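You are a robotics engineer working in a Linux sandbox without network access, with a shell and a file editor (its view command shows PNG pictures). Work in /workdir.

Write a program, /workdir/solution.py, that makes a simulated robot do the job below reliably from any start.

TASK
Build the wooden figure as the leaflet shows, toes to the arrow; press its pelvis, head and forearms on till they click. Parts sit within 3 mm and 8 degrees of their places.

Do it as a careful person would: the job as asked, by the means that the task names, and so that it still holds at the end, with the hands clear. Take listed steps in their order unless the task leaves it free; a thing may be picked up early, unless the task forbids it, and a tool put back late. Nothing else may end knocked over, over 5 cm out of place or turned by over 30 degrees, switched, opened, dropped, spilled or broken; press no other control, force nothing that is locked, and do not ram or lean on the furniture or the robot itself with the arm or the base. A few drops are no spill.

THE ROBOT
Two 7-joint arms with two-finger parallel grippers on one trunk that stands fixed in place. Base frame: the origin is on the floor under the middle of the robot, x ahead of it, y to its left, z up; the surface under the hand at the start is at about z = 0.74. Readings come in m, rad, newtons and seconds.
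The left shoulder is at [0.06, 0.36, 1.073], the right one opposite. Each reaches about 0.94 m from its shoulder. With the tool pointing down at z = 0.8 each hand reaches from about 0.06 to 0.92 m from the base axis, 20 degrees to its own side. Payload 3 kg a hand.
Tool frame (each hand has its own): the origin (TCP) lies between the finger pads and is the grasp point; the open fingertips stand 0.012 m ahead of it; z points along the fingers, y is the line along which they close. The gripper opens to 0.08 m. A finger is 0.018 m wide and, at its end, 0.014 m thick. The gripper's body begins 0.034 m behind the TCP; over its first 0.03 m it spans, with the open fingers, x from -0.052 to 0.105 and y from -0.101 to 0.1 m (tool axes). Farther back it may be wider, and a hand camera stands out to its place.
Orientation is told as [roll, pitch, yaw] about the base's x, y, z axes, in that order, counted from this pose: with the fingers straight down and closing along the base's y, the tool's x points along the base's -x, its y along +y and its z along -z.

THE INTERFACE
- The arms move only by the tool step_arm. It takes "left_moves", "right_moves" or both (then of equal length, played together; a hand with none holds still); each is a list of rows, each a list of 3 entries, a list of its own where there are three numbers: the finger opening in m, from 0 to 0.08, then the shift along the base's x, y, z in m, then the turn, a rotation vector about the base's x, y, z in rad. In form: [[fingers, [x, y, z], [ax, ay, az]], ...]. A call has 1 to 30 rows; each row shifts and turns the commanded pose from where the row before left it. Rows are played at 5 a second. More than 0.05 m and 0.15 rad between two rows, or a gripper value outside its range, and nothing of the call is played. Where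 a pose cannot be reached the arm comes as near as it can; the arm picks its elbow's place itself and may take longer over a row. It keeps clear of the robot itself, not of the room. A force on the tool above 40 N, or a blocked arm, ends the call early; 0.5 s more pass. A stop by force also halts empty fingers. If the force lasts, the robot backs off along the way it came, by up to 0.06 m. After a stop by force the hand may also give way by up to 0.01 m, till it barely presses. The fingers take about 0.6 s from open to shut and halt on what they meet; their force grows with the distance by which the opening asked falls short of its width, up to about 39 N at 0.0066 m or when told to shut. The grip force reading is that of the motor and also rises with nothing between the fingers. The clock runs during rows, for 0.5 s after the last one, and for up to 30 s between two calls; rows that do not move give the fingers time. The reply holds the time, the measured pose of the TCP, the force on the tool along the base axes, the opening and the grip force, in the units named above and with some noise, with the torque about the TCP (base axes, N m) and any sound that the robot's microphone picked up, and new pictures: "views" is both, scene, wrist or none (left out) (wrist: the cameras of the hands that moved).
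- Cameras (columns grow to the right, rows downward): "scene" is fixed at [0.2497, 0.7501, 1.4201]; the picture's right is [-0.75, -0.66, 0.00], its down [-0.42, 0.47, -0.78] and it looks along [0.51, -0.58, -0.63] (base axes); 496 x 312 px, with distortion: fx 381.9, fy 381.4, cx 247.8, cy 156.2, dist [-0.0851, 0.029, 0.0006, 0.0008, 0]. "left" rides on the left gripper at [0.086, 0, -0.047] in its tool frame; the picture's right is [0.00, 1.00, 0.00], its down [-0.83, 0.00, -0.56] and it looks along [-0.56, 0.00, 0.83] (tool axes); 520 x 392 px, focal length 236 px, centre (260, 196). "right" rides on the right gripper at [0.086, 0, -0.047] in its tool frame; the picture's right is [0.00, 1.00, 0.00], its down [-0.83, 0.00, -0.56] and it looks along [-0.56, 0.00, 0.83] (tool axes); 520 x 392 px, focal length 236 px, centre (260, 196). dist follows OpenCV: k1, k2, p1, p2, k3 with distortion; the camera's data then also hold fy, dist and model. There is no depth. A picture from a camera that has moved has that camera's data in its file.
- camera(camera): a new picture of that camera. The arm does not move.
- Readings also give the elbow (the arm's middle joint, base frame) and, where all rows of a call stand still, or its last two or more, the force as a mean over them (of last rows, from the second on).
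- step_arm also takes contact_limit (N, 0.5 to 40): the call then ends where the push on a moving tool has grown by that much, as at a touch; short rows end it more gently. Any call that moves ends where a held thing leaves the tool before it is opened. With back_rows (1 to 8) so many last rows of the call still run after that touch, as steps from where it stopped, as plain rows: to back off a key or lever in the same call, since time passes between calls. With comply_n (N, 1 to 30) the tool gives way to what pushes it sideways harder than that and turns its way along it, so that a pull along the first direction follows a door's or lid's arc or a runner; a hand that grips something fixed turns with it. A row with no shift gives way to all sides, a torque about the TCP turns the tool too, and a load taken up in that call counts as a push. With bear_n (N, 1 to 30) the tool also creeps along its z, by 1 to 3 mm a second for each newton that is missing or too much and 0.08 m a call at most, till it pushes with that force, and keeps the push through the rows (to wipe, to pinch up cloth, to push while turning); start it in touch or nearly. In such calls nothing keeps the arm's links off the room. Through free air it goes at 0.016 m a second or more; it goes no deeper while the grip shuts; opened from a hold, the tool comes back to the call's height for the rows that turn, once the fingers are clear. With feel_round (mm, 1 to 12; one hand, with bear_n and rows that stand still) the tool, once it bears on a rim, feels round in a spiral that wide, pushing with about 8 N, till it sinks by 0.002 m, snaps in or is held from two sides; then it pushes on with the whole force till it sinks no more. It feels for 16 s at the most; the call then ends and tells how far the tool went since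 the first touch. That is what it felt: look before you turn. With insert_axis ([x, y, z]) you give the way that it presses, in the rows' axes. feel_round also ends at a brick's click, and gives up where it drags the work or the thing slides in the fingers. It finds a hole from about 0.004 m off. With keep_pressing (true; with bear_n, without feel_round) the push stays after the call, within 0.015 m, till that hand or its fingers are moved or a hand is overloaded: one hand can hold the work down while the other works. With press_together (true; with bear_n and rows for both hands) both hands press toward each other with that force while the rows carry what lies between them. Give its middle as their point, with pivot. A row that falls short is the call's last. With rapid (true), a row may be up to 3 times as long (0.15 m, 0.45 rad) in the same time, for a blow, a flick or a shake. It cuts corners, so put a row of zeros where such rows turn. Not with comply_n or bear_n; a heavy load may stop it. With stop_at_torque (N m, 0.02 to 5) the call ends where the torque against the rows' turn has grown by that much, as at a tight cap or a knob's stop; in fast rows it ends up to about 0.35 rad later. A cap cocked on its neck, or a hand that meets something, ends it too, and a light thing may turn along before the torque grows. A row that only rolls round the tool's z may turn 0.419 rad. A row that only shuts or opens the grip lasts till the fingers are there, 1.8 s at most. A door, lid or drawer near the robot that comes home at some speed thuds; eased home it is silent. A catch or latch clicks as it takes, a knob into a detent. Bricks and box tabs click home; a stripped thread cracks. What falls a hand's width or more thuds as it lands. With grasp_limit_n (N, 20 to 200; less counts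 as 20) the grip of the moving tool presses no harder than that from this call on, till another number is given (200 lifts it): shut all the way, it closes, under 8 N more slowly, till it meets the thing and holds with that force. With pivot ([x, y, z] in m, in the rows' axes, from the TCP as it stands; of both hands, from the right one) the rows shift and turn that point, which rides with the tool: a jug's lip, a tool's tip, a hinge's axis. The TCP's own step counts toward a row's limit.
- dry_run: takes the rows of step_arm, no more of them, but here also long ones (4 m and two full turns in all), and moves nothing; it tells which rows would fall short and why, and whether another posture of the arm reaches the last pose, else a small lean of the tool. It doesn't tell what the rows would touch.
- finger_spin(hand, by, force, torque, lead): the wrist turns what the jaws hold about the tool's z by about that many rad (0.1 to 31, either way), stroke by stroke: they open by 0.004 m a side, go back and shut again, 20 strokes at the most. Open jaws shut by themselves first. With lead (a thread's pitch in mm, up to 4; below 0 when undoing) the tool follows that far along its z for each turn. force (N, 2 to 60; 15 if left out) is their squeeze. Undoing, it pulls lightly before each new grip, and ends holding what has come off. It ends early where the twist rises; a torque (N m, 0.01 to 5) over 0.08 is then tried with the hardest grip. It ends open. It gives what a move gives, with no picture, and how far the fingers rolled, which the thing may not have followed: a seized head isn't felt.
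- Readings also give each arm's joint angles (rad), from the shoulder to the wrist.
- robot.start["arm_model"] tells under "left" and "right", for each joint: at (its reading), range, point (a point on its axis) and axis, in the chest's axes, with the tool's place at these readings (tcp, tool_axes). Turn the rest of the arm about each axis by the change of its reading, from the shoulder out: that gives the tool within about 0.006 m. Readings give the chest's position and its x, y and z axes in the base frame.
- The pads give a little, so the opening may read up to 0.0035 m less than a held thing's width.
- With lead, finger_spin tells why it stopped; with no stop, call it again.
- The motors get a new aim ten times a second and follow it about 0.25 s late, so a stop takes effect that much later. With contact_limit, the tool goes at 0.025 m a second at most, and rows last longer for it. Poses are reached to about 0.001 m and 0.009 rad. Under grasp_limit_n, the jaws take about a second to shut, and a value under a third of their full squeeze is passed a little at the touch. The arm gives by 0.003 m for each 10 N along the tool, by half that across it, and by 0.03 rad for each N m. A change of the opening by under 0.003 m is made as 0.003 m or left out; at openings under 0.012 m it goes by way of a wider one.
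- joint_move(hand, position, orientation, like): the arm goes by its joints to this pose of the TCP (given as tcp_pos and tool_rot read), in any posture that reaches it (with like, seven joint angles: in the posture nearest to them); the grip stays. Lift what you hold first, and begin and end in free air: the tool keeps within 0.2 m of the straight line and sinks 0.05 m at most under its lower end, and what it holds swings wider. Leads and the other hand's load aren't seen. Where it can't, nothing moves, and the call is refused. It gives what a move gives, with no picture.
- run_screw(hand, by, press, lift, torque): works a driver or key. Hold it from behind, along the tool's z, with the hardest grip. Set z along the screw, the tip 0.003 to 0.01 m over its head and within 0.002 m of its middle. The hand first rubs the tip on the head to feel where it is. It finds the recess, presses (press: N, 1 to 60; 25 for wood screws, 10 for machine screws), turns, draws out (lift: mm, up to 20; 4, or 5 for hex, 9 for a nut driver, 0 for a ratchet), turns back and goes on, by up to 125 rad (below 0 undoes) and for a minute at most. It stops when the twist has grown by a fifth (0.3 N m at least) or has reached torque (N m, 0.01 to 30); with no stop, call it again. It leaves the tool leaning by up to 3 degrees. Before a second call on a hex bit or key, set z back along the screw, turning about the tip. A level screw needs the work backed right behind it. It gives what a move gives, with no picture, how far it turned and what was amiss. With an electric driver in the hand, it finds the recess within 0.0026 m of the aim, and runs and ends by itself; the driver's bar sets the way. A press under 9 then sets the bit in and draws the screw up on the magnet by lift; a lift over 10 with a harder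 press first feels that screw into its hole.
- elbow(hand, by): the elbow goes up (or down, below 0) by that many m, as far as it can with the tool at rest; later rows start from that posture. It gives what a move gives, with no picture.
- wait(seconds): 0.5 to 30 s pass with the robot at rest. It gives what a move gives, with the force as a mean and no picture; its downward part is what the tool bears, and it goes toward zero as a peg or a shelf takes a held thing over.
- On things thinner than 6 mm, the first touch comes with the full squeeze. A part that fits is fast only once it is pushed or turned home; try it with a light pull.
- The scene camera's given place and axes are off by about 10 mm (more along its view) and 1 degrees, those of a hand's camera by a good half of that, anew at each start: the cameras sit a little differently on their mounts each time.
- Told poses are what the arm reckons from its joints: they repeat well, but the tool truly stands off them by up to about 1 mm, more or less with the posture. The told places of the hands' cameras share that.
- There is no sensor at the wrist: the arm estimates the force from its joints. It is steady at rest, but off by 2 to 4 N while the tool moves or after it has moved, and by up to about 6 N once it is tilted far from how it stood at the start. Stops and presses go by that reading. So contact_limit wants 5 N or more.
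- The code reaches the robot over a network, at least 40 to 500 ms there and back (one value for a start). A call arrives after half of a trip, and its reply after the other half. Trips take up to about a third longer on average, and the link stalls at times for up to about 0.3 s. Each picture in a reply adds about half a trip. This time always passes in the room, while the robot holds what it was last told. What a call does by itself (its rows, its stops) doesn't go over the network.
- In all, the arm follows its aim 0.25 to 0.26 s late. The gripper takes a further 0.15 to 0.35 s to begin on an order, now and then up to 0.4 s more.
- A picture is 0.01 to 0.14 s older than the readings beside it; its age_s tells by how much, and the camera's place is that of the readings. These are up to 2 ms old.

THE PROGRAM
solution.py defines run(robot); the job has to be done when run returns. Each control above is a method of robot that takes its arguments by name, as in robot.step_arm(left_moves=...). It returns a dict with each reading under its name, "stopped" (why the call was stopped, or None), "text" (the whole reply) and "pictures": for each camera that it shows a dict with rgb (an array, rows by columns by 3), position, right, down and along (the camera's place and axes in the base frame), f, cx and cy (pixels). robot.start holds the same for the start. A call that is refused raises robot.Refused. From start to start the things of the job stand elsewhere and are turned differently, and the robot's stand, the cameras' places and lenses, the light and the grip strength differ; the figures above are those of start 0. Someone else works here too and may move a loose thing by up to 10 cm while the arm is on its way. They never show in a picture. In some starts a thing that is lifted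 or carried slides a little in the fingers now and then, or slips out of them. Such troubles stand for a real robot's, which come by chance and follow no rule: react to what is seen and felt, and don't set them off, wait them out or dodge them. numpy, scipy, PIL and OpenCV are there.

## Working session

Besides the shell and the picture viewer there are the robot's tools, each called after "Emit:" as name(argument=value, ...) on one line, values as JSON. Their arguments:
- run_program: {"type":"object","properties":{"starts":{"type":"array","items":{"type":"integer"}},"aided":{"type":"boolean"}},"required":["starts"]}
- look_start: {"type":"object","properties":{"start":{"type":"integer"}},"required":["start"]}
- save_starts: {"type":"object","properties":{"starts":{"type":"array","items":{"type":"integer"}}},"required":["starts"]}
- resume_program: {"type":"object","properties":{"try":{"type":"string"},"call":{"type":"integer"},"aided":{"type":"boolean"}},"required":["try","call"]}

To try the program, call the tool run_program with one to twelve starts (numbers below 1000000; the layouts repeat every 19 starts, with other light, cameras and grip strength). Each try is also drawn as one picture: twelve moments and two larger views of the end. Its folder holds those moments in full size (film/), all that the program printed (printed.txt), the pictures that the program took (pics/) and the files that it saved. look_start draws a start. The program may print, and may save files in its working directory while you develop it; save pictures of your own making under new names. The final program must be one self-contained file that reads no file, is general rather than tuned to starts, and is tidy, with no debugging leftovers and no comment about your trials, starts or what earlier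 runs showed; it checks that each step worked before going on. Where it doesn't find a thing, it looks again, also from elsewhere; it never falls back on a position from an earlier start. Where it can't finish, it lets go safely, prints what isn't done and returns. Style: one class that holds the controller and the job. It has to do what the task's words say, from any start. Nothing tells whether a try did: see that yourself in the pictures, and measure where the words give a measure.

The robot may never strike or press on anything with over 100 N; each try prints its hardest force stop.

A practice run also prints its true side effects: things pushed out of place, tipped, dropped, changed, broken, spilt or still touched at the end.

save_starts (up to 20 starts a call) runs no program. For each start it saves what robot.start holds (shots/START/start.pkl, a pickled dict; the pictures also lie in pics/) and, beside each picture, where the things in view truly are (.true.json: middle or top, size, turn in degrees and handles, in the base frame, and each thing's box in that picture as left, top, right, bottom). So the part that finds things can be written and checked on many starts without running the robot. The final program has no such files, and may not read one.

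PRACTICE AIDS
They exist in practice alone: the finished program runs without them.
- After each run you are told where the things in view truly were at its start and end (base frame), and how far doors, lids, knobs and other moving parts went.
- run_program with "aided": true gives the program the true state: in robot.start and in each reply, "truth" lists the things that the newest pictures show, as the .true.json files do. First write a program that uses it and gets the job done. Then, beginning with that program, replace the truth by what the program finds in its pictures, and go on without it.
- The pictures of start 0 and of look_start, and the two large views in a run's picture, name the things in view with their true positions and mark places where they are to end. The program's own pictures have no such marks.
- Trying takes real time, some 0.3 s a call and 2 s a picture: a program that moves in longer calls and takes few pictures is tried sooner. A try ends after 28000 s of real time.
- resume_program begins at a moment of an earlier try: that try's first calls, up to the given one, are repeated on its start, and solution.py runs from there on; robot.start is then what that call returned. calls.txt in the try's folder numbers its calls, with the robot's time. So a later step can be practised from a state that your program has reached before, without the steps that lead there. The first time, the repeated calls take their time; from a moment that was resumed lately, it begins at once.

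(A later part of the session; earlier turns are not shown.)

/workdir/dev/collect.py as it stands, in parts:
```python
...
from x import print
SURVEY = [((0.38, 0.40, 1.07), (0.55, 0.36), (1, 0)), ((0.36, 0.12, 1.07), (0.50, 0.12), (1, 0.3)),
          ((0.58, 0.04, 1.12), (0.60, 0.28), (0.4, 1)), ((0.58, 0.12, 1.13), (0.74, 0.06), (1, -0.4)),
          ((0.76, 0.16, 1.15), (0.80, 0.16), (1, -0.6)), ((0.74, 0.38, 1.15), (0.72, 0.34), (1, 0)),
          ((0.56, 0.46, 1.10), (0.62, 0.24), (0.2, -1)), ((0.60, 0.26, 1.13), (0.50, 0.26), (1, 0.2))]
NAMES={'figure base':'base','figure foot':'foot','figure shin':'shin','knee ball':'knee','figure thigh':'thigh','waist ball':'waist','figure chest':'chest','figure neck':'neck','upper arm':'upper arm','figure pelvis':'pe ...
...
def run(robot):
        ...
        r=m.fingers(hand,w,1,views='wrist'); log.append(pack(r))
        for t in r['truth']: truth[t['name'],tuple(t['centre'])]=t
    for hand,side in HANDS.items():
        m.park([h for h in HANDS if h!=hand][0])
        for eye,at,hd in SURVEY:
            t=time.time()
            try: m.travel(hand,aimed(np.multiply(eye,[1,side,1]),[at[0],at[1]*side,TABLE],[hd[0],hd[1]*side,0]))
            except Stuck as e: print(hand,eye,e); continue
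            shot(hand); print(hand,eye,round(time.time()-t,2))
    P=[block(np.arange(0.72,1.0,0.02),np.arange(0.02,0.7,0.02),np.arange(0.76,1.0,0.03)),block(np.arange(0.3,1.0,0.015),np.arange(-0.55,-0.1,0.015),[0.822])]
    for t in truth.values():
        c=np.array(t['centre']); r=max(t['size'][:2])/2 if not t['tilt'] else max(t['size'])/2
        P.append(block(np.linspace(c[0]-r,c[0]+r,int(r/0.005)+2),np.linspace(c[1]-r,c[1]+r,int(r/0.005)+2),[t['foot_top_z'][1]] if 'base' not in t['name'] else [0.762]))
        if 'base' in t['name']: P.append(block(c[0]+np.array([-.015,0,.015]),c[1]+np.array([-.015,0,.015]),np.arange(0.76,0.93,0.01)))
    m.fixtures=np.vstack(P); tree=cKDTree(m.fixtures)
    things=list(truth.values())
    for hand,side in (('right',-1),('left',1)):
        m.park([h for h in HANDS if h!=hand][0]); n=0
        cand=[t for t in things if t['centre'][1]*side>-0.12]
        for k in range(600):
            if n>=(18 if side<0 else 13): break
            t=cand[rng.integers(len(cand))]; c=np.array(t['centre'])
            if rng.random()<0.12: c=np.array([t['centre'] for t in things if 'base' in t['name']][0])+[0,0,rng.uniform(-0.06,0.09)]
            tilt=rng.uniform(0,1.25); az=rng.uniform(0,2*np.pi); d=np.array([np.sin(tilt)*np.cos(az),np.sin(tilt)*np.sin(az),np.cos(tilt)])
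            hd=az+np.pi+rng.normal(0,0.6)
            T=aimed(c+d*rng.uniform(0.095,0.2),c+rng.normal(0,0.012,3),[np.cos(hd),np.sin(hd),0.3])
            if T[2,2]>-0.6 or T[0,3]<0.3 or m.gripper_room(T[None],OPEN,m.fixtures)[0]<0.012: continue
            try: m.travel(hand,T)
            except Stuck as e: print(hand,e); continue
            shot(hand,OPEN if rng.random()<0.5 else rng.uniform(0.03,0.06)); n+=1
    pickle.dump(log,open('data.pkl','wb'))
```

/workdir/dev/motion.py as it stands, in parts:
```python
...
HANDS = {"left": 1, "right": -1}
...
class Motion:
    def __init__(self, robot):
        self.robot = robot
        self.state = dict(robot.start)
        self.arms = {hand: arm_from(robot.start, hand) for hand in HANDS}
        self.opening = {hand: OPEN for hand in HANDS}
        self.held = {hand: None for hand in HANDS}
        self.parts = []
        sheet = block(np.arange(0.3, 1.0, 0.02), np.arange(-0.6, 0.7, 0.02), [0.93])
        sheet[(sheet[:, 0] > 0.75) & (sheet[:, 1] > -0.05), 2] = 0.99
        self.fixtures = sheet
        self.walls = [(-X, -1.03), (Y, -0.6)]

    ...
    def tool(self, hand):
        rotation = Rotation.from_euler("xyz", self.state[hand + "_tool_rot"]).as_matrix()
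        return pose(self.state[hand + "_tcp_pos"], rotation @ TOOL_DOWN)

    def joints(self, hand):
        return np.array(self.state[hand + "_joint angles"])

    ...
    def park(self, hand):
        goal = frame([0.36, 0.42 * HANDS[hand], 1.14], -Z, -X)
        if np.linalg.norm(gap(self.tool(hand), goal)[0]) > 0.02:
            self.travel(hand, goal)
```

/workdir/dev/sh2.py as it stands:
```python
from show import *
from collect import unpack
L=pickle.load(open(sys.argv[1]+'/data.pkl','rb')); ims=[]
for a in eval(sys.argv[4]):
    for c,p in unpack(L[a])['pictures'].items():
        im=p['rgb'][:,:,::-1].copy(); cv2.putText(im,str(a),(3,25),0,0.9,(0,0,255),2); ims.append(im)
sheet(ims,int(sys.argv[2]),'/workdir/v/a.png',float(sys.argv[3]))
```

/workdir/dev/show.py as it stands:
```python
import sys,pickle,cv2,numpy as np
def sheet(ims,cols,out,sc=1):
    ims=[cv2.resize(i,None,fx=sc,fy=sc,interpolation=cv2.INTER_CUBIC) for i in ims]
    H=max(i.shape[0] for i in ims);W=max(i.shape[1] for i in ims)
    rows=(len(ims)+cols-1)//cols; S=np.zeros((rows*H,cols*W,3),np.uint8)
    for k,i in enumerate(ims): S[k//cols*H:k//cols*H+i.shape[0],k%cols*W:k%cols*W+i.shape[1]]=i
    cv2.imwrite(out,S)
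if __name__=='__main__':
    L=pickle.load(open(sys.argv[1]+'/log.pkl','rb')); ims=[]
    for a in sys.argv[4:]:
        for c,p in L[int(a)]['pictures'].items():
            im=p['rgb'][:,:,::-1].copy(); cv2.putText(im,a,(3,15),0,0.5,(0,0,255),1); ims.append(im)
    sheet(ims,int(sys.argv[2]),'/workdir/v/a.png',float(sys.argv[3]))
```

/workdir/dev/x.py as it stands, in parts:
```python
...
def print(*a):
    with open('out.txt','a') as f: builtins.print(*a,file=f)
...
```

View /workdir/v/a.png

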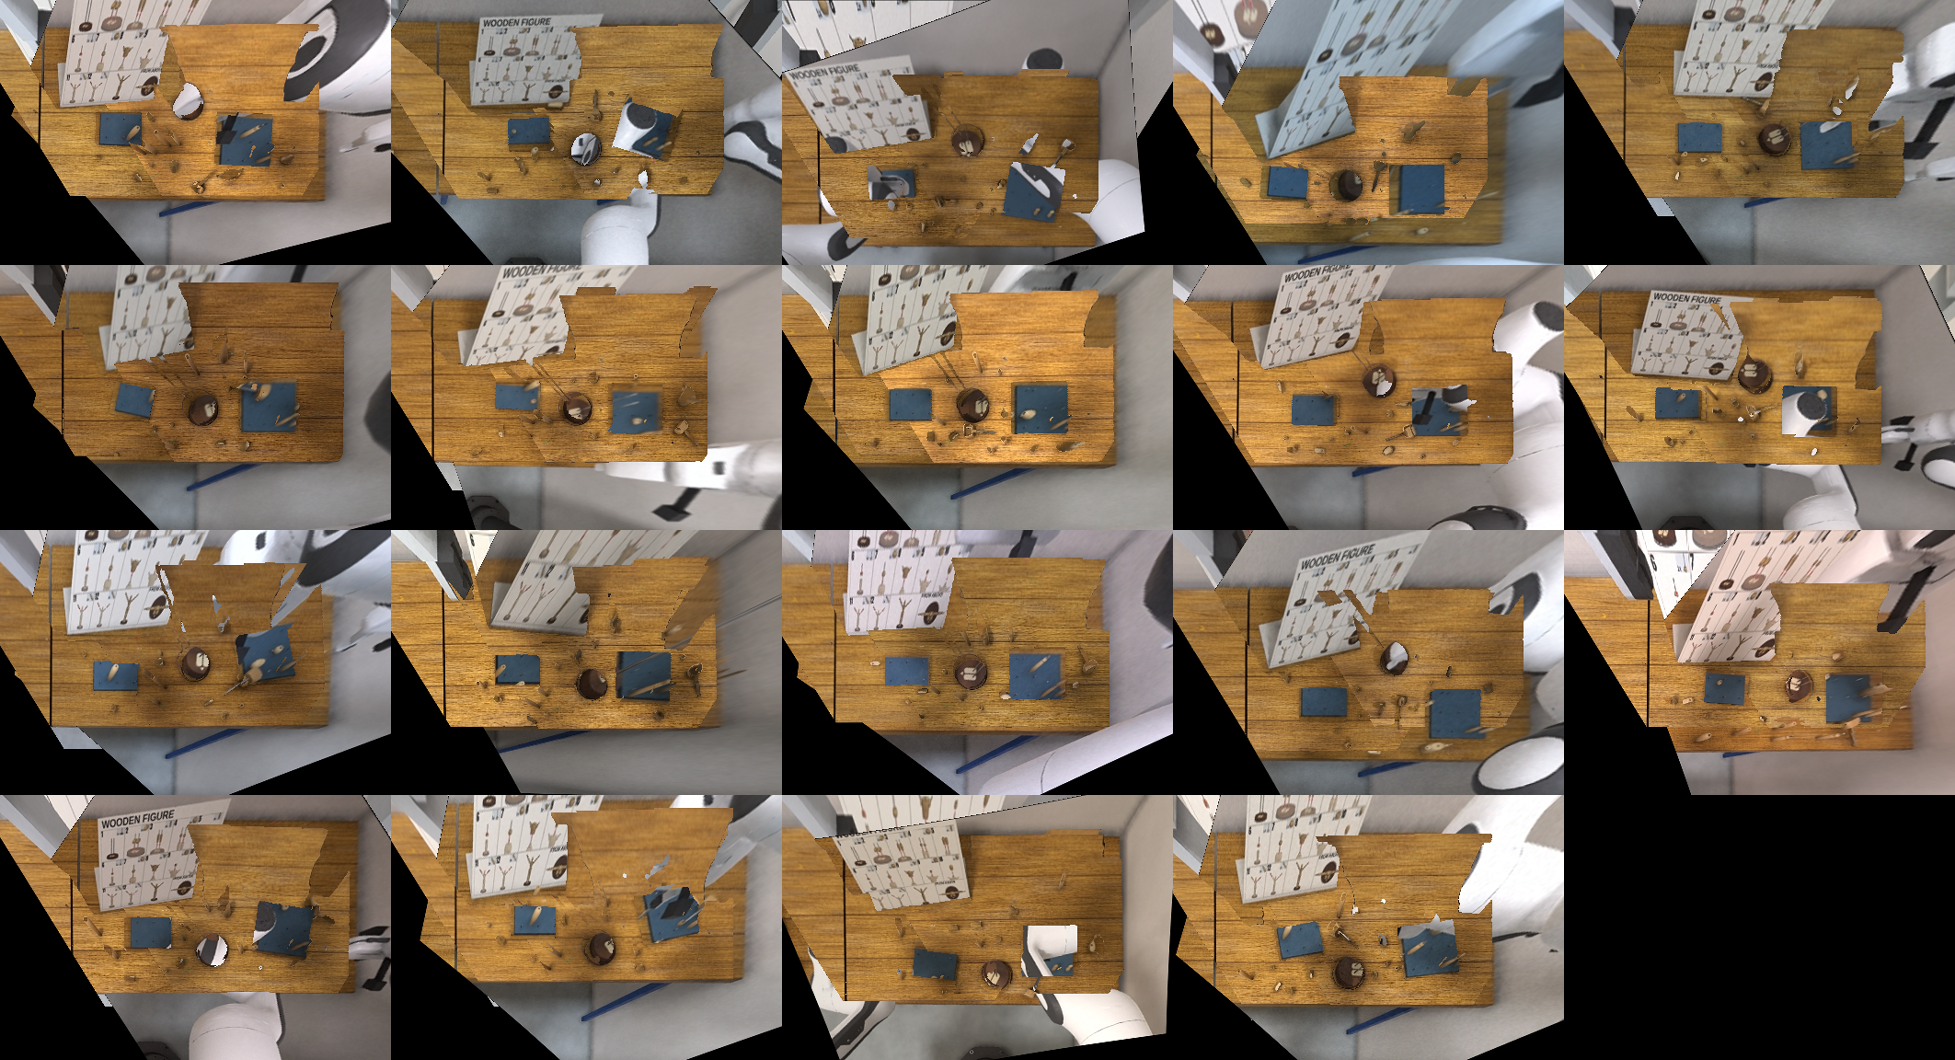

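```bash
cd /workdir
python3 - <<'E'
s=open('dev/motion.py').read()
s=s.replace("(Y, -0.6)]","(Y, -0.54)]").replace("[0.36, 0.42 * HANDS","[0.34, 0.38 * HANDS")
open('dev/motion.py','w').write(s)
s=open('dev/collect.py').read()
s=s.replace("((0.76, 0.16, 1.15), (0.80, 0.16), (1, -0.6)), ((0.74, 0.38, 1.15), (0.72, 0.34), (1, 0))","((0.70, 0.20, 1.11), (0.84, 0.10), (1, -0.8)), ((0.71, 0.36, 1.11), (0.79, 0.36), (1, 0.1))")
s=s.replace("((0.38, 0.40, 1.07), (0.55, 0.36), (1, 0))","((0.40, 0.38, 1.07), (0.58, 0.38), (1, 0))").replace("((0.56, 0.46, 1.10), (0.62, 0.24), (0.2, -1))","((0.56, 0.44, 1.10), (0.62, 0.24), (0.2, -1))").replace("((0.60, 0.26, 1.13), (0.50, 0.26), (1, 0.2))","((0.56, 0.28, 1.12), (0.52, 0.30), (1, 0.2))")
s=s.replace("; print(hand,eye,round(time.time()-t,2))","")
s=s.replace("except Stuck as e: print(hand,e); continue","except Stuck as e: print(hand,str(e)[:40],m.tool(hand)[:3,3],m.tool(hand)[:3,2],m.joints(hand)); continue")
s=s.replace("t=cand[rng.integers(len(cand))];","t=cand[n*7%len(cand) if k%12<11 else rng.integers(len(cand))] if (cand:=[cand[i] for i in (rng.permutation(len(cand)) if k%30==0 else range(len(cand)))]) else 0;")
open('dev/collect.py','w').write(s)
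E
```

```text
(no output)
```

Emit:
run_program(starts=[39,40,41,42,43,44,45,46,47,48], aided=true)

```text
start 39: the program ran to its end; ended at 258 s after 119 calls; force stops 0; side effects: none; picture: runs/010_start39/film.png
truly, at the start (base frame, m): figure base middle [0.707, -0.007, 0.832], turned 35.0 degrees; figure foot middle [0.653, 0.289, 0.747], turned 134.0 degrees; figure shin middle [0.577, 0.423, 0.769], turned -162.0 degrees; knee ball middle [0.545, 0.099, 0.747], turned 70.0 degrees; figure thigh middle [0.661, 0.219, 0.769], turned -121.0 degrees; figure foot middle [0.525, 0.405, 0.747], turned 173.0 degrees; figure shin middle [0.602, 0.267, 0.769], turned -85.0 degrees; knee ball middle [0.754, 0.299, 0.755], turned 138.0 degrees; figure thigh middle [0.874, 0.119, 0.75], turned -167.0 degrees; waist ball middle [0.576, -0.41, 0.748], turned -165.0 degrees; figure chest middle [0.586, -0.248, 0.77], turned -169.0 degrees; figure neck middle [0.765, -0.376, 0.754], turned -69.0 degrees; upper arm middle [0.547, 0.041, 0.77], turned 152.0 degrees; upper arm middle [0.614, -0.133, 0.77], turned 143.0 degrees; figure pelvis middle [0.885, -0.051, 0.75], turned 87.0 degrees; figure head middle [0.562, -0.056, 0.753], turned -140.0 degrees
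truly, at the end (base frame, m): figure base middle [0.707, -0.007, 0.832], turned 35.0 degrees; figure foot middle [0.653, 0.289, 0.747], turned 134.0 degrees; figure shin middle [0.577, 0.423, 0.769], turned -162.0 degrees; knee ball middle [0.545, 0.099, 0.747], turned 70.0 degrees; figure thigh middle [0.661, 0.219, 0.769], turned -121.0 degrees; figure foot middle [0.525, 0.405, 0.747], turned 173.0 degrees; knee ball middle [0.754, 0.299, 0.755], turned 138.0 degrees; figure thigh middle [0.874, 0.119, 0.75], turned -167.0 degrees; waist ball middle [0.576, -0.41, 0.748], turned -165.0 degrees; figure chest middle [0.586, -0.248, 0.77], turned -169.0 degrees; figure neck middle [0.765, -0.376, 0.754], turned -69.0 degrees; upper arm middle [0.547, 0.041, 0.77], turned 152.0 degrees; upper arm middle [0.614, -0.133, 0.77], turned 143.0 degrees; figure pelvis middle [0.885, -0.051, 0.75], turned 87.0 degrees; figure head middle [0.562, -0.056, 0.753], turned -140.0 degrees; figure forearm middle [0.703, -0.271, 0.783], turned -107.0 degrees

start 40: the program ran to its end; ended at 274 s after 115 calls; force stops 0; side effects: none; picture: runs/010_start40/film.png
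truly, at the start (base frame, m): figure base middle [0.724, 0.041, 0.832], turned -73.0 degrees; figure foot middle [0.465, 0.161, 0.747], turned -71.0 degrees; figure shin middle [0.431, 0.292, 0.769], turned -86.0 degrees; knee ball middle [0.621, 0.229, 0.747], turned -52.0 degrees; figure thigh middle [0.385, 0.186, 0.769], turned 80.0 degrees; figure foot middle [0.367, 0.23, 0.747], turned 86.0 degrees; figure shin middle [0.497, 0.318, 0.777], turned -86.0 degrees; knee ball middle [0.564, 0.064, 0.747], turned 93.0 degrees; figure thigh middle [0.439, 0.355, 0.769], turned 172.0 degrees; waist ball middle [0.447, -0.007, 0.748], turned -94.0 degrees; figure chest middle [0.684, -0.208, 0.77], turned -45.0 degrees; figure neck middle [0.428, -0.068, 0.746], turned 115.0 degrees; upper arm middle [0.464, 0.095, 0.77], turned 158.0 degrees; upper arm middle [0.345, 0.09, 0.77], turned -115.0 degrees; figure pelvis middle [0.662, -0.354, 0.753], turned -125.0 degrees; figure head middle [0.541, -0.099, 0.754], turned 30.0 degrees
truly, at the end (base frame, m): figure base middle [0.724, 0.041, 0.832], turned -73.0 degrees; figure foot middle [0.465, 0.161, 0.747], turned -71.0 degrees; figure shin middle [0.431, 0.292, 0.769], turned -86.0 degrees; knee ball middle [0.621, 0.229, 0.747], turned -52.0 degrees; figure thigh middle [0.385, 0.186, 0.769], turned 80.0 degrees; figure foot middle [0.367, 0.23, 0.747], turned 86.0 degrees; figure shin middle [0.497, 0.318, 0.777], turned -86.0 degrees; knee ball middle [0.564, 0.064, 0.747], turned 93.0 degrees; figure thigh middle [0.439, 0.355, 0.769], turned 172.0 degrees; waist ball middle [0.447, -0.007, 0.748], turned -94.0 degrees; figure chest middle [0.684, -0.208, 0.77], turned -45.0 degrees; figure neck middle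 [0.428, -0.068, 0.746], turned 115.0 degrees; upper arm middle [0.464, 0.095, 0.77], turned 158.0 degrees; upper arm middle [0.345, 0.09, 0.77], turned -115.0 degrees; figure pelvis middle [0.662, -0.354, 0.753], turned -125.0 degrees; figure head middle [0.541, -0.099, 0.754], turned 30.0 degrees

start 41: the program ran to its end; ended at 257 s after 121 calls; force stops 0; side effects: none; picture: runs/010_start41/film.png
truly, at the start (base frame, m): figure base middle [0.535, 0.093, 0.832], turned 96.0 degrees; figure foot middle [0.385, 0.021, 0.747], turned 13.0 degrees; figure shin middle [0.602, 0.299, 0.777], turned -13.0 degrees; knee ball middle [0.366, 0.199, 0.747], turned -178.0 degrees; figure thigh middle [0.389, 0.094, 0.769], turned -68.0 degrees; figure foot middle [0.552, 0.523, 0.747], turned 137.0 degrees; figure shin middle [0.41, 0.17, 0.769], turned 70.0 degrees; knee ball middle [0.547, 0.218, 0.747], turned -18.0 degrees; figure thigh middle [0.448, 0.26, 0.769], turned 89.0 degrees; figure chest middle [0.748, -0.175, 0.77], turned -74.0 degrees; figure neck middle [0.67, -0.069, 0.746], turned 109.0 degrees; upper arm middle [0.306, 0.104, 0.77], turned 124.0 degrees; upper arm middle [0.39, -0.04, 0.77], turned 105.0 degrees; figure pelvis middle [0.571, -0.038, 0.75], turned -106.0 degrees; figure head middle [0.653, -0.377, 0.753], turned -104.0 degrees; figure forearm middle [0.44, -0.24, 0.783], turned -90.0 degrees
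truly, at the end (base frame, m): figure base middle [0.535, 0.093, 0.832], turned 96.0 degrees; figure foot middle [0.385, 0.021, 0.747], turned 13.0 degrees; figure shin middle [0.602, 0.299, 0.777], turned -13.0 degrees; knee ball middle [0.366, 0.199, 0.747], turned -178.0 degrees; figure thigh middle [0.389, 0.094, 0.769], turned -68.0 degrees; figure foot middle [0.552, 0.523, 0.747], turned 137.0 degrees; figure shin middle [0.41, 0.17, 0.769], turned 70.0 degrees; knee ball middle [0.547, 0.218, 0.747], turned -18.0 degrees; figure thigh middle [0.448, 0.26, 0.769], turned 89.0 degrees; waist ball middle [0.336, -0.177, 0.748], turned -86.0 degrees; figure chest middle [0.748, -0.175, 0.77], turned -74.0 degrees; figure neck middle [0.67, -0.069, 0.746], turned 109.0 degrees; upper arm middle [0.306, 0.104, 0.77], turned 124.0 degrees; upper arm middle [0.39, -0.04, 0.77], turned 105.0 degrees; figure pelvis middle [0.571, -0.038, 0.75], turned -106.0 degrees; figure head middle [0.653, -0.377, 0.753], turned -104.0 degrees

start 42: the program ran to its end; ended at 263 s after 121 calls; force stops 0; side effects: none; picture: runs/010_start42/film.png
truly, at the start (base frame, m): figure base middle [0.733, -0.073, 0.832], turned -157.0 degrees; figure foot middle [0.641, 0.233, 0.747], turned 23.0 degrees; figure shin middle [0.636, 0.34, 0.769], turned -13.0 degrees; knee ball middle [0.647, 0.134, 0.747], turned -93.0 degrees; figure thigh middle [0.583, 0.173, 0.769], turned -46.0 degrees; figure foot middle [0.576, 0.346, 0.747], turned -115.0 degrees; figure shin middle [0.614, 0.002, 0.769], turned 44.0 degrees; knee ball middle [0.543, -0.036, 0.747], turned -171.0 degrees; figure thigh middle [0.597, 0.048, 0.769], turned 88.0 degrees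; waist ball middle [0.715, 0.065, 0.748], turned 159.0 degrees; figure chest middle [0.922, -0.382, 0.77], turned 3.0 degrees; figure neck middle [0.544, -0.379, 0.746], turned -78.0 degrees; upper arm middle [0.731, -0.482, 0.77], turned 78.0 degrees; upper arm middle [0.887, -0.301, 0.77], turned 82.0 degrees; figure pelvis middle [0.883, 0.016, 0.75], turned 152.0 degrees; figure head middle [0.85, -0.335, 0.754], turned 140.0 degrees
truly, at the end (base frame, m): figure base middle [0.733, -0.073, 0.832], turned -157.0 degrees; figure foot middle [0.641, 0.233, 0.747], turned 23.0 degrees; figure shin middle [0.636, 0.34, 0.769], turned -13.0 degrees; knee ball middle [0.647, 0.134, 0.747], turned -93.0 degrees; figure thigh middle [0.583, 0.173, 0.769], turned -46.0 degrees; figure foot middle [0.576, 0.346, 0.747], turned -115.0 degrees; figure shin middle [0.614, 0.002, 0.769], turned 44.0 degrees; knee ball middle [0.543, -0.036, 0.747], turned -171.0 degrees; figure thigh middle [0.597, 0.048, 0.769], turned 88.0 degrees; waist ball middle [0.715, 0.065, 0.748], turned 159.0 degrees; figure chest middle [0.922, -0.382, 0.77], turned 3.0 degrees; figure neck middle [0.544, -0.379, 0.746], turned -78.0 degrees; upper arm middle [0.731, -0.482, 0.77], turned 78.0 degrees; upper arm middle [0.887, -0.301, 0.77], turned 82.0 degrees; figure pelvis middle [0.883, 0.016, 0.75], turned 152.0 degrees; figure head middle [0.85, -0.335, 0.754], turned 140.0 degrees

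start 43: the program ran to its end; ended at 300 s after 126 calls; force stops 0; side effects: none; picture: runs/010_start43/film.png
truly, at the start (base frame, m): figure base middle [0.707, -0.04, 0.832], turned -74.0 degrees; figure foot middle [0.569, -0.111, 0.747], turned -177.0 degrees; figure shin middle [0.852, -0.026, 0.769], turned 178.0 degrees; knee ball middle [0.644, 0.079, 0.747], turned 31.0 degrees; figure thigh middle [0.551, 0.073, 0.769], turned 132.0 degrees; figure foot middle [0.622, 0.168, 0.747], turned -160.0 degrees; figure shin middle [0.564, 0.124, 0.769], turned -179.0 degrees; knee ball middle [0.528, 0.337, 0.747], turned -96.0 degrees; figure thigh middle [0.744, 0.214, 0.777], turned 103.0 degrees; waist ball middle [0.709, -0.422, 0.756], turned -53.0 degrees; figure chest middle [0.912, -0.133, 0.77], turned 141.0 degrees; figure neck middle [0.819, -0.219, 0.754], turned -47.0 degrees; upper arm middle [0.789, -0.151, 0.77], turned 157.0 degrees; upper arm middle [0.864, -0.226, 0.77], turned -58.0 degrees; figure pelvis middle [0.783, -0.211, 0.757], turned 163.0 degrees; figure head middle [0.554, -0.219, 0.753], turned 54.0 degrees
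truly, at the end (base frame, m): figure base middle [0.707, -0.04, 0.832], turned -74.0 degrees; figure foot middle [0.569, -0.111, 0.747], turned -177.0 degrees; figure shin middle [0.852, -0.026, 0.769], turned 178.0 degrees; knee ball middle [0.644, 0.079, 0.747], turned 31.0 degrees; figure thigh middle [0.551, 0.073, 0.769], turned 132.0 degrees; figure foot middle [0.622, 0.168, 0.747], turned -160.0 degrees; figure shin middle [0.564, 0.124, 0.769], turned -179.0 degrees; figure thigh middle [0.744, 0.214, 0.777], turned 103.0 degrees; waist ball middle [0.709, -0.422, 0.756], turned -53.0 degrees; figure chest middle [0.912, -0.133, 0.77], turned 141.0 degrees; figure neck middle [0.819, -0.219, 0.754], turned -47.0 degrees; upper arm middle [0.789, -0.151, 0.77], turned 157.0 degrees; upper arm middle [0.864, -0.226, 0.77], turned -58.0 degrees; figure pelvis middle [0.783, -0.211, 0.757], turned 163.0 degrees; figure head middle [0.554, -0.219, 0.753], turned 54.0 degrees; figure forearm middle [0.64, -0.34, 0.783], turned -90.0 degrees

start 44: the program ran to its end; ended at 232 s after 116 calls; force stops 0; side effects: none; picture: runs/010_start44/film.png
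truly, at the start (base frame, m): figure base middle [0.72, 0.048, 0.832], turned -166.0 degrees; figure foot middle [0.53, 0.48, 0.747], turned 34.0 degrees; figure shin middle [0.607, 0.25, 0.769], turned 40.0 degrees; knee ball middle [0.774, 0.235, 0.755], turned 39.0 degrees; figure thigh middle [0.671, 0.164, 0.769], turned 31.0 degrees; figure foot middle [0.615, 0.375, 0.747], turned -84.0 degrees; figure shin middle [0.666, 0.238, 0.769], turned 71.0 degrees; knee ball middle [0.847, 0.058, 0.747], turned -143.0 degrees; figure thigh middle [0.828, 0.263, 0.777], turned 118.0 degrees; waist ball middle [0.694, -0.213, 0.756], turned 57.0 degrees; figure chest middle [0.749, -0.414, 0.77], turned -142.0 degrees; figure neck middle [0.856, -0.213, 0.746], turned 144.0 degrees; upper arm middle [0.547, -0.188, 0.77], turned -44.0 degrees; upper arm middle [0.598, -0.034, 0.77], turned 83.0 degrees; figure pelvis middle [0.601, -0.437, 0.75], turned -42.0 degrees; figure head middle [0.846, -0.032, 0.753], turned -148.0 degrees
truly, at the end (base frame, m): figure base middle [0.72, 0.048, 0.832], turned -166.0 degrees; figure foot middle [0.53, 0.48, 0.747], turned 34.0 degrees; figure shin middle [0.607, 0.25, 0.769], turned 40.0 degrees; knee ball middle [0.774, 0.235, 0.755], turned 39.0 degrees; figure thigh middle [0.671, 0.164, 0.769], turned 31.0 degrees; figure foot middle [0.615, 0.375, 0.747], turned -84.0 degrees; figure shin middle [0.666, 0.238, 0.769], turned 71.0 degrees; knee ball middle [0.847, 0.058, 0.747], turned -143.0 degrees; figure thigh middle [0.828, 0.263, 0.777], turned 118.0 degrees; waist ball middle [0.694, -0.213, 0.756], turned 57.0 degrees; figure chest middle [0.749, -0.414, 0.77], turned -142.0 degrees; figure neck middle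 [0.856, -0.213, 0.746], turned 144.0 degrees; upper arm middle [0.547, -0.188, 0.77], turned -44.0 degrees; upper arm middle [0.598, -0.034, 0.77], turned 83.0 degrees; figure pelvis middle [0.601, -0.437, 0.75], turned -42.0 degrees; figure head middle [0.846, -0.032, 0.753], turned -148.0 degrees

start 45: the program ran to its end; ended at 242 s after 118 calls; force stops 0; side effects: none; picture: runs/010_start45/film.png
truly, at the start (base frame, m): figure base middle [0.73, 0.02, 0.832], turned -90.0 degrees; figure foot middle [0.605, 0.202, 0.747], turned 94.0 degrees; figure shin middle [0.882, -0.013, 0.769], turned -130.0 degrees; knee ball middle [0.837, 0.127, 0.747], turned -27.0 degrees; figure thigh middle [0.568, 0.442, 0.769], turned 132.0 degrees; figure foot middle [0.605, 0.105, 0.747], turned -145.0 degrees; figure shin middle [0.574, -0.117, 0.769], turned 61.0 degrees; knee ball middle [0.57, 0.16, 0.747], turned 163.0 degrees; figure thigh middle [0.66, 0.149, 0.769], turned 171.0 degrees; waist ball middle [0.692, -0.112, 0.748], turned 177.0 degrees; figure chest middle [0.546, -0.361, 0.77], turned 98.0 degrees; figure neck middle [0.872, -0.094, 0.746], turned -129.0 degrees; upper arm middle [0.542, -0.232, 0.77], turned 150.0 degrees; upper arm middle [0.538, -0.062, 0.77], turned 47.0 degrees; figure pelvis middle [0.62, -0.015, 0.75], turned -1.0 degrees; figure head middle [0.685, -0.173, 0.761], turned -12.0 degrees
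truly, at the end (base frame, m): figure base middle [0.73, 0.02, 0.832], turned -90.0 degrees; figure foot middle [0.605, 0.202, 0.747], turned 94.0 degrees; figure shin middle [0.882, -0.013, 0.769], turned -130.0 degrees; knee ball middle [0.837, 0.127, 0.747], turned -27.0 degrees; figure thigh middle [0.568, 0.442, 0.769], turned 132.0 degrees; figure foot middle [0.605, 0.105, 0.747], turned -145.0 degrees; figure shin middle [0.574, -0.117, 0.769], turned 61.0 degrees; knee ball middle [0.57, 0.16, 0.747], turned 163.0 degrees; figure thigh middle [0.66, 0.149, 0.769], turned 171.0 degrees; waist ball middle [0.692, -0.112, 0.748], turned 177.0 degrees; figure chest middle [0.546, -0.361, 0.77], turned 98.0 degrees; figure neck middle [0.872, -0.094, 0.746], turned -129.0 degrees; upper arm middle [0.542, -0.232, 0.77], turned 150.0 degrees; upper arm middle [0.538, -0.062, 0.77], turned 47.0 degrees; figure pelvis middle [0.62, -0.015, 0.75], turned -1.0 degrees; figure head middle [0.685, -0.173, 0.761], turned -12.0 degrees

start 46: the program ran to its end; ended at 216 s after 111 calls; force stops 0; side effects: none; picture: runs/010_start46/film.png
truly, at the start (base frame, m): figure base middle [0.849, -0.052, 0.832], turned 81.0 degrees; figure foot middle [0.83, 0.377, 0.747], turned -76.0 degrees; figure shin middle [0.786, 0.168, 0.777], turned -18.0 degrees; knee ball middle [0.603, 0.353, 0.747], turned -105.0 degrees; figure thigh middle [0.551, 0.314, 0.769], turned 165.0 degrees; figure foot middle [0.552, 0.204, 0.747], turned 172.0 degrees; figure shin middle [0.632, 0.012, 0.769], turned -112.0 degrees; knee ball middle [0.598, 0.151, 0.747], turned -73.0 degrees; figure thigh middle [0.629, 0.087, 0.769], turned -135.0 degrees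; waist ball middle [0.707, -0.095, 0.748], turned -87.0 degrees; figure chest middle [0.733, -0.389, 0.778], turned -108.0 degrees; figure neck middle [0.523, -0.236, 0.746], turned 86.0 degrees; upper arm middle [0.753, -0.152, 0.748], turned -3.0 degrees; upper arm middle [0.58, -0.372, 0.77], turned 23.0 degrees; figure pelvis middle [0.613, -0.135, 0.752], turned -163.0 degrees; figure head middle [0.549, -0.091, 0.753], turned 41.0 degrees
truly, at the end (base frame, m): figure base middle [0.849, -0.052, 0.832], turned 81.0 degrees; figure foot middle [0.83, 0.377, 0.747], turned -76.0 degrees; figure shin middle [0.786, 0.168, 0.777], turned -18.0 degrees; knee ball middle [0.603, 0.353, 0.747], turned -105.0 degrees; figure thigh middle [0.551, 0.314, 0.769], turned 165.0 degrees; figure foot middle [0.552, 0.204, 0.747], turned 172.0 degrees; figure shin middle [0.632, 0.012, 0.769], turned -112.0 degrees; knee ball middle [0.598, 0.151, 0.747], turned -73.0 degrees; figure thigh middle [0.629, 0.087, 0.769], turned -135.0 degrees; waist ball middle [0.707, -0.095, 0.748], turned -87.0 degrees; figure chest middle [0.733, -0.389, 0.778], turned -108.0 degrees; figure neck middle [0.523, -0.236, 0.746], turned 86.0 degrees; upper arm middle [0.753, -0.152, 0.748], turned -3.0 degrees; upper arm middle [0.58, -0.372, 0.77], turned 23.0 degrees; figure pelvis middle [0.613, -0.135, 0.752], turned -163.0 degrees; figure head middle [0.549, -0.091, 0.753], turned 41.0 degrees

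start 47: the program ran to its end; ended at 261 s after 121 calls; force stops 0; side effects: none; picture: runs/010_start47/film.png
truly, at the start (base frame, m): figure base middle [0.867, 0.023, 0.832], turned 179.0 degrees; figure foot middle [0.756, 0.115, 0.747], turned 122.0 degrees; figure shin middle [0.778, 0.205, 0.769], turned 14.0 degrees; knee ball middle [0.618, 0.293, 0.747], turned -162.0 degrees; figure thigh middle [0.563, 0.376, 0.769], turned -1.0 degrees; figure foot middle [0.713, 0.186, 0.747], turned -7.0 degrees; figure shin middle [0.746, 0.344, 0.777], turned -133.0 degrees; knee ball middle [0.575, 0.33, 0.747], turned -42.0 degrees; figure thigh middle [0.674, 0.518, 0.769], turned 131.0 degrees; waist ball middle [0.675, 0.085, 0.748], turned 35.0 degrees; figure chest middle [0.888, -0.163, 0.77], turned 175.0 degrees; figure neck middle [0.608, 0.034, 0.746], turned 70.0 degrees; upper arm middle [0.535, -0.23, 0.77], turned 167.0 degrees; upper arm middle [0.636, -0.389, 0.77], turned 124.0 degrees; figure pelvis middle [0.727, -0.011, 0.75], turned 25.0 degrees; figure head middle [0.76, -0.271, 0.761], turned -66.0 degrees
truly, at the end (base frame, m): figure base middle [0.867, 0.023, 0.832], turned 179.0 degrees; figure foot middle [0.756, 0.115, 0.747], turned 122.0 degrees; figure shin middle [0.778, 0.205, 0.769], turned 14.0 degrees; knee ball middle [0.618, 0.293, 0.747], turned -162.0 degrees; figure thigh middle [0.563, 0.376, 0.769], turned -1.0 degrees; figure foot middle [0.713, 0.186, 0.747], turned -7.0 degrees; figure shin middle [0.746, 0.344, 0.777], turned -133.0 degrees; knee ball middle [0.575, 0.33, 0.747], turned -42.0 degrees; figure thigh middle [0.674, 0.518, 0.769], turned 131.0 degrees; waist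 ball middle [0.675, 0.085, 0.748], turned 35.0 degrees; figure chest middle [0.888, -0.163, 0.77], turned 175.0 degrees; figure neck middle [0.608, 0.034, 0.746], turned 70.0 degrees; upper arm middle [0.535, -0.23, 0.77], turned 167.0 degrees; upper arm middle [0.636, -0.389, 0.77], turned 124.0 degrees; figure pelvis middle [0.727, -0.011, 0.75], turned 25.0 degrees; figure head middle [0.76, -0.271, 0.761], turned -66.0 degrees

start 48: the program ran to its end; ended at 229 s after 117 calls; force stops 0; side effects: none; picture: runs/010_start48/film.png
truly, at the start (base frame, m): figure base middle [0.753, -0.004, 0.832], turned -93.0 degrees; figure foot middle [0.593, -0.063, 0.747], turned 28.0 degrees; figure shin middle [0.662, 0.122, 0.769], turned 47.0 degrees; knee ball middle [0.808, 0.138, 0.747], turned -176.0 degrees; figure thigh middle [0.671, 0.376, 0.777], turned -173.0 degrees; figure foot middle [0.767, 0.147, 0.747], turned -179.0 degrees; figure shin middle [0.556, 0.348, 0.769], turned 6.0 degrees; knee ball middle [0.795, 0.478, 0.747], turned 71.0 degrees; figure thigh middle [0.702, 0.173, 0.769], turned -120.0 degrees; waist ball middle [0.79, -0.321, 0.756], turned -114.0 degrees; figure chest middle [0.914, -0.126, 0.77], turned 35.0 degrees; figure neck middle [0.577, -0.207, 0.746], turned 40.0 degrees; upper arm middle [0.596, 0.151, 0.77], turned -134.0 degrees; upper arm middle [0.525, -0.128, 0.77], turned 7.0 degrees; figure pelvis middle [0.651, -0.17, 0.754], turned -147.0 degrees; figure head middle [0.727, -0.232, 0.761], turned -159.0 degrees
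truly, at the end (base frame, m): figure base middle [0.753, -0.004, 0.832], turned -93.0 degrees; figure foot middle [0.593, -0.063, 0.747], turned 28.0 degrees; figure shin middle [0.662, 0.122, 0.769], turned 47.0 degrees; knee ball middle [0.808, 0.138, 0.747], turned -176.0 degrees; figure thigh middle [0.671, 0.376, 0.777], turned -173.0 degrees; figure foot middle [0.767, 0.147, 0.747], turned -179.0 degrees; figure shin middle [0.556, 0.348, 0.769], turned 6.0 degrees; knee ball middle [0.795, 0.478, 0.747], turned 71.0 degrees; figure thigh middle [0.702, 0.173, 0.769], turned -120.0 degrees; waist ball middle [0.79, -0.321, 0.756], turned -114.0 degrees; figure chest middle [0.914, -0.126, 0.77], turned 35.0 degrees; figure neck middle [0.577, -0.207, 0.746], turned 40.0 degrees; upper arm middle [0.596, 0.151, 0.77], turned -134.0 degrees; upper arm middle [0.525, -0.128, 0.77], turned 7.0 degrees; figure pelvis middle [0.651, -0.17, 0.754], turned -147.0 degrees; figure head middle [0.727, -0.232, 0.761], turned -159.0 degrees
```

```bash
cd /workdir; for d in runs/010*; do echo $d $(ls -la $d/data.pkl | awk '{print $5}'); grep -v 'out of reach \[' $d/out.txt | cut -c1-200; done
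```

```text
runs/010_start39 16744620
left (0.71, 0.36, 1.11) a pose is out of reach
right (0.71, 0.36, 1.11) a pose is out of reach
right there is no free way [ 0.7321 -0.3746  0.8571] [ 0.19788594 -0.10982248 -0.97405348] [-0.019  0.579  0.003  1.888 -0.236  0.482 -1.614]
left there is no free way [ 0.6916 -0.0481  0.9244] [ 0.14204872  0.44795862 -0.8826977 ] [ 1.23   1.464 -1.48   0.902  0.944  1.578  1.923]
left there is no free way [ 0.6916 -0.0481  0.9244] [ 0.14204872  0.44795862 -0.8826977 ] [ 1.23   1.464 -1.48   0.902  0.944  1.578  1.923]
left there is no free way [ 0.6916 -0.0481  0.9244] [ 0.14204872  0.44795862 -0.8826977 ] [ 1.23   1.464 -1.48   0.902  0.944  1.578  1.923]
left there is no free way [ 0.6916 -0.0481  0.9244] [ 0.14204872  0.44795862 -0.8826977 ] [ 1.23   1.464 -1.48   0.902  0.944  1.578  1.923]
left there is no free way [ 0.6916 -0.0481  0.9244] [ 0.14204872  0.44795862 -0.8826977 ] [ 1.23   1.464 -1.48   0.902  0.944  1.578  1.923]
left there is no free way [ 0.6916 -0.0481  0.9244] [ 0.14204872  0.44795862 -0.8826977 ] [ 1.23   1.464 -1.48   0.902  0.944  1.578  1.923]
left there is no free way [ 0.6916 -0.0481  0.9244] [ 0.14204872  0.44795862 -0.8826977 ] [ 1.23   1.464 -1.48   0.902  0.944  1.578  1.923]
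left there is no free way [ 0.6916 -0.0481  0.9244] [ 0.14204872  0.44795862 -0.8826977 ] [ 1.23   1.464 -1.48   0.902  0.944  1.578  1.923]
left there is no free way [ 0.6916 -0.0481  0.9244] [ 0.14204872  0.44795862 -0.8826977 ] [ 1.23   1.464 -1.48   0.902  0.944  1.578  1.923]
left there is no free way [ 0.6916 -0.0481  0.9244] [ 0.14204872  0.44795862 -0.8826977 ] [ 1.23   1.464 -1.48   0.902  0.944  1.578  1.923]
left there is no free way [ 0.6916 -0.0481  0.9244] [ 0.14204872  0.44795862 -0.8826977 ] [ 1.23   1.464 -1.48   0.902  0.944  1.578  1.923]
left there is no free way [ 0.6916 -0.0481  0.9244] [ 0.14204872  0.44795862 -0.8826977 ] [ 1.23   1.464 -1.48   0.902  0.944  1.578  1.923]
left there is no free way [ 0.6916 -0.0481  0.9244] [ 0.14204872  0.44795862 -0.8826977 ] [ 1.23   1.464 -1.48   0.902  0.944  1.578  1.923]
left there is no free way [ 0.6916 -0.0481  0.9244] [ 0.14204872  0.44795862 -0.8826977 ] [ 1.23   1.464 -1.48   0.902  0.944  1.578  1.923]
left there is no free way [ 0.6916 -0.0481  0.9244] [ 0.14204872  0.44795862 -0.8826977 ] [ 1.23   1.464 -1.48   0.902  0.944  1.578  1.923]
left there is no free way [ 0.6916 -0.0481  0.9244] [ 0.14204872  0.44795862 -0.8826977 ] [ 1.23   1.464 -1.48   0.902  0.944  1.578  1.923]
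left there is no free way [ 0.6916 -0.0481  0.9244] [ 0.14204872  0.44795862 -0.8826977 ] [ 1.23   1.464 -1.48   0.902  0.944  1.578  1.923]
runs/010_start40 17749472
left (0.71, 0.36, 1.11) a pose is out of reach
right (0.71, 0.36, 1.11) a pose is out of reach
right the arm was stopped on its way: stopped  [ 0.6821 -0.2176  0.8583] [ 0.0944386   0.23473465 -0.96746111] [-0.524  0.679  0.735  1.974 -0.401  0.546 -3.471]
runs/010_start41 16600004
left (0.71, 0.36, 1.11) a pose is out of reach
right (0.71, 0.36, 1.11) a pose is out of reach
left there is no free way [0.5175 0.0572 0.9288] [ 0.32201176  0.31578286 -0.89251869] [ 0.639  0.204  0.044  2.224 -0.696  0.787 -1.058]
left there is no free way [0.4607 0.2616 0.8847] [ 0.04694642  0.07288778 -0.99623461] [ 0.22  -0.04   0.028  2.702 -0.183  0.461 -2.402]
runs/010_start42 17237388
left (0.71, 0.36, 1.11) a pose is out of reach
right (0.71, 0.36, 1.11) a pose is out of reach
runs/010_start43 16022247
left (0.71, 0.36, 1.11) a pose is out of reach
right (0.71, 0.36, 1.11) a pose is out of reach
 -7.700e-02]
runs/010_start44 17245663
left (0.71, 0.36, 1.11) a pose is out of reach
right (0.71, 0.36, 1.11) a pose is out of reach
right the arm was stopped on its way: stopped  [ 0.6761 -0.2244  0.8657] [ 0.1566985   0.27740917 -0.94788698] [-0.504  0.604  0.688  2.063 -0.241  0.417 -3.416]
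runs/010_start45 16182138
left (0.71, 0.36, 1.11) a pose is out of reach
right (0.71, 0.36, 1.11) a pose is out of reach
right there is no free way [ 0.5267 -0.0627  0.8384] [-0.17261958 -0.41604357 -0.8928103 ] [ 0.578  0.565  0.065  1.861 -0.295  1.143 -2.758]
 -6.800e-02]
left there is no free way [0.5554 0.1762 0.8206] [ 0.16183776 -0.10097533 -0.98163767] [-0.005  0.393  0.3    2.403 -0.312  0.188 -3.234]
runs/010_start46 15810266
left (0.71, 0.36, 1.11) a pose is out of reach
right (0.71, 0.36, 1.11) a pose is out of reach
runs/010_start47 17155211
left (0.71, 0.36, 1.11) a pose is out of reach
right (0.71, 0.36, 1.11) a pose is out of reach
runs/010_start48 15096760
left (0.71, 0.36, 1.11) a pose is out of reach
right (0.71, 0.36, 1.11) a pose is out of reach
```

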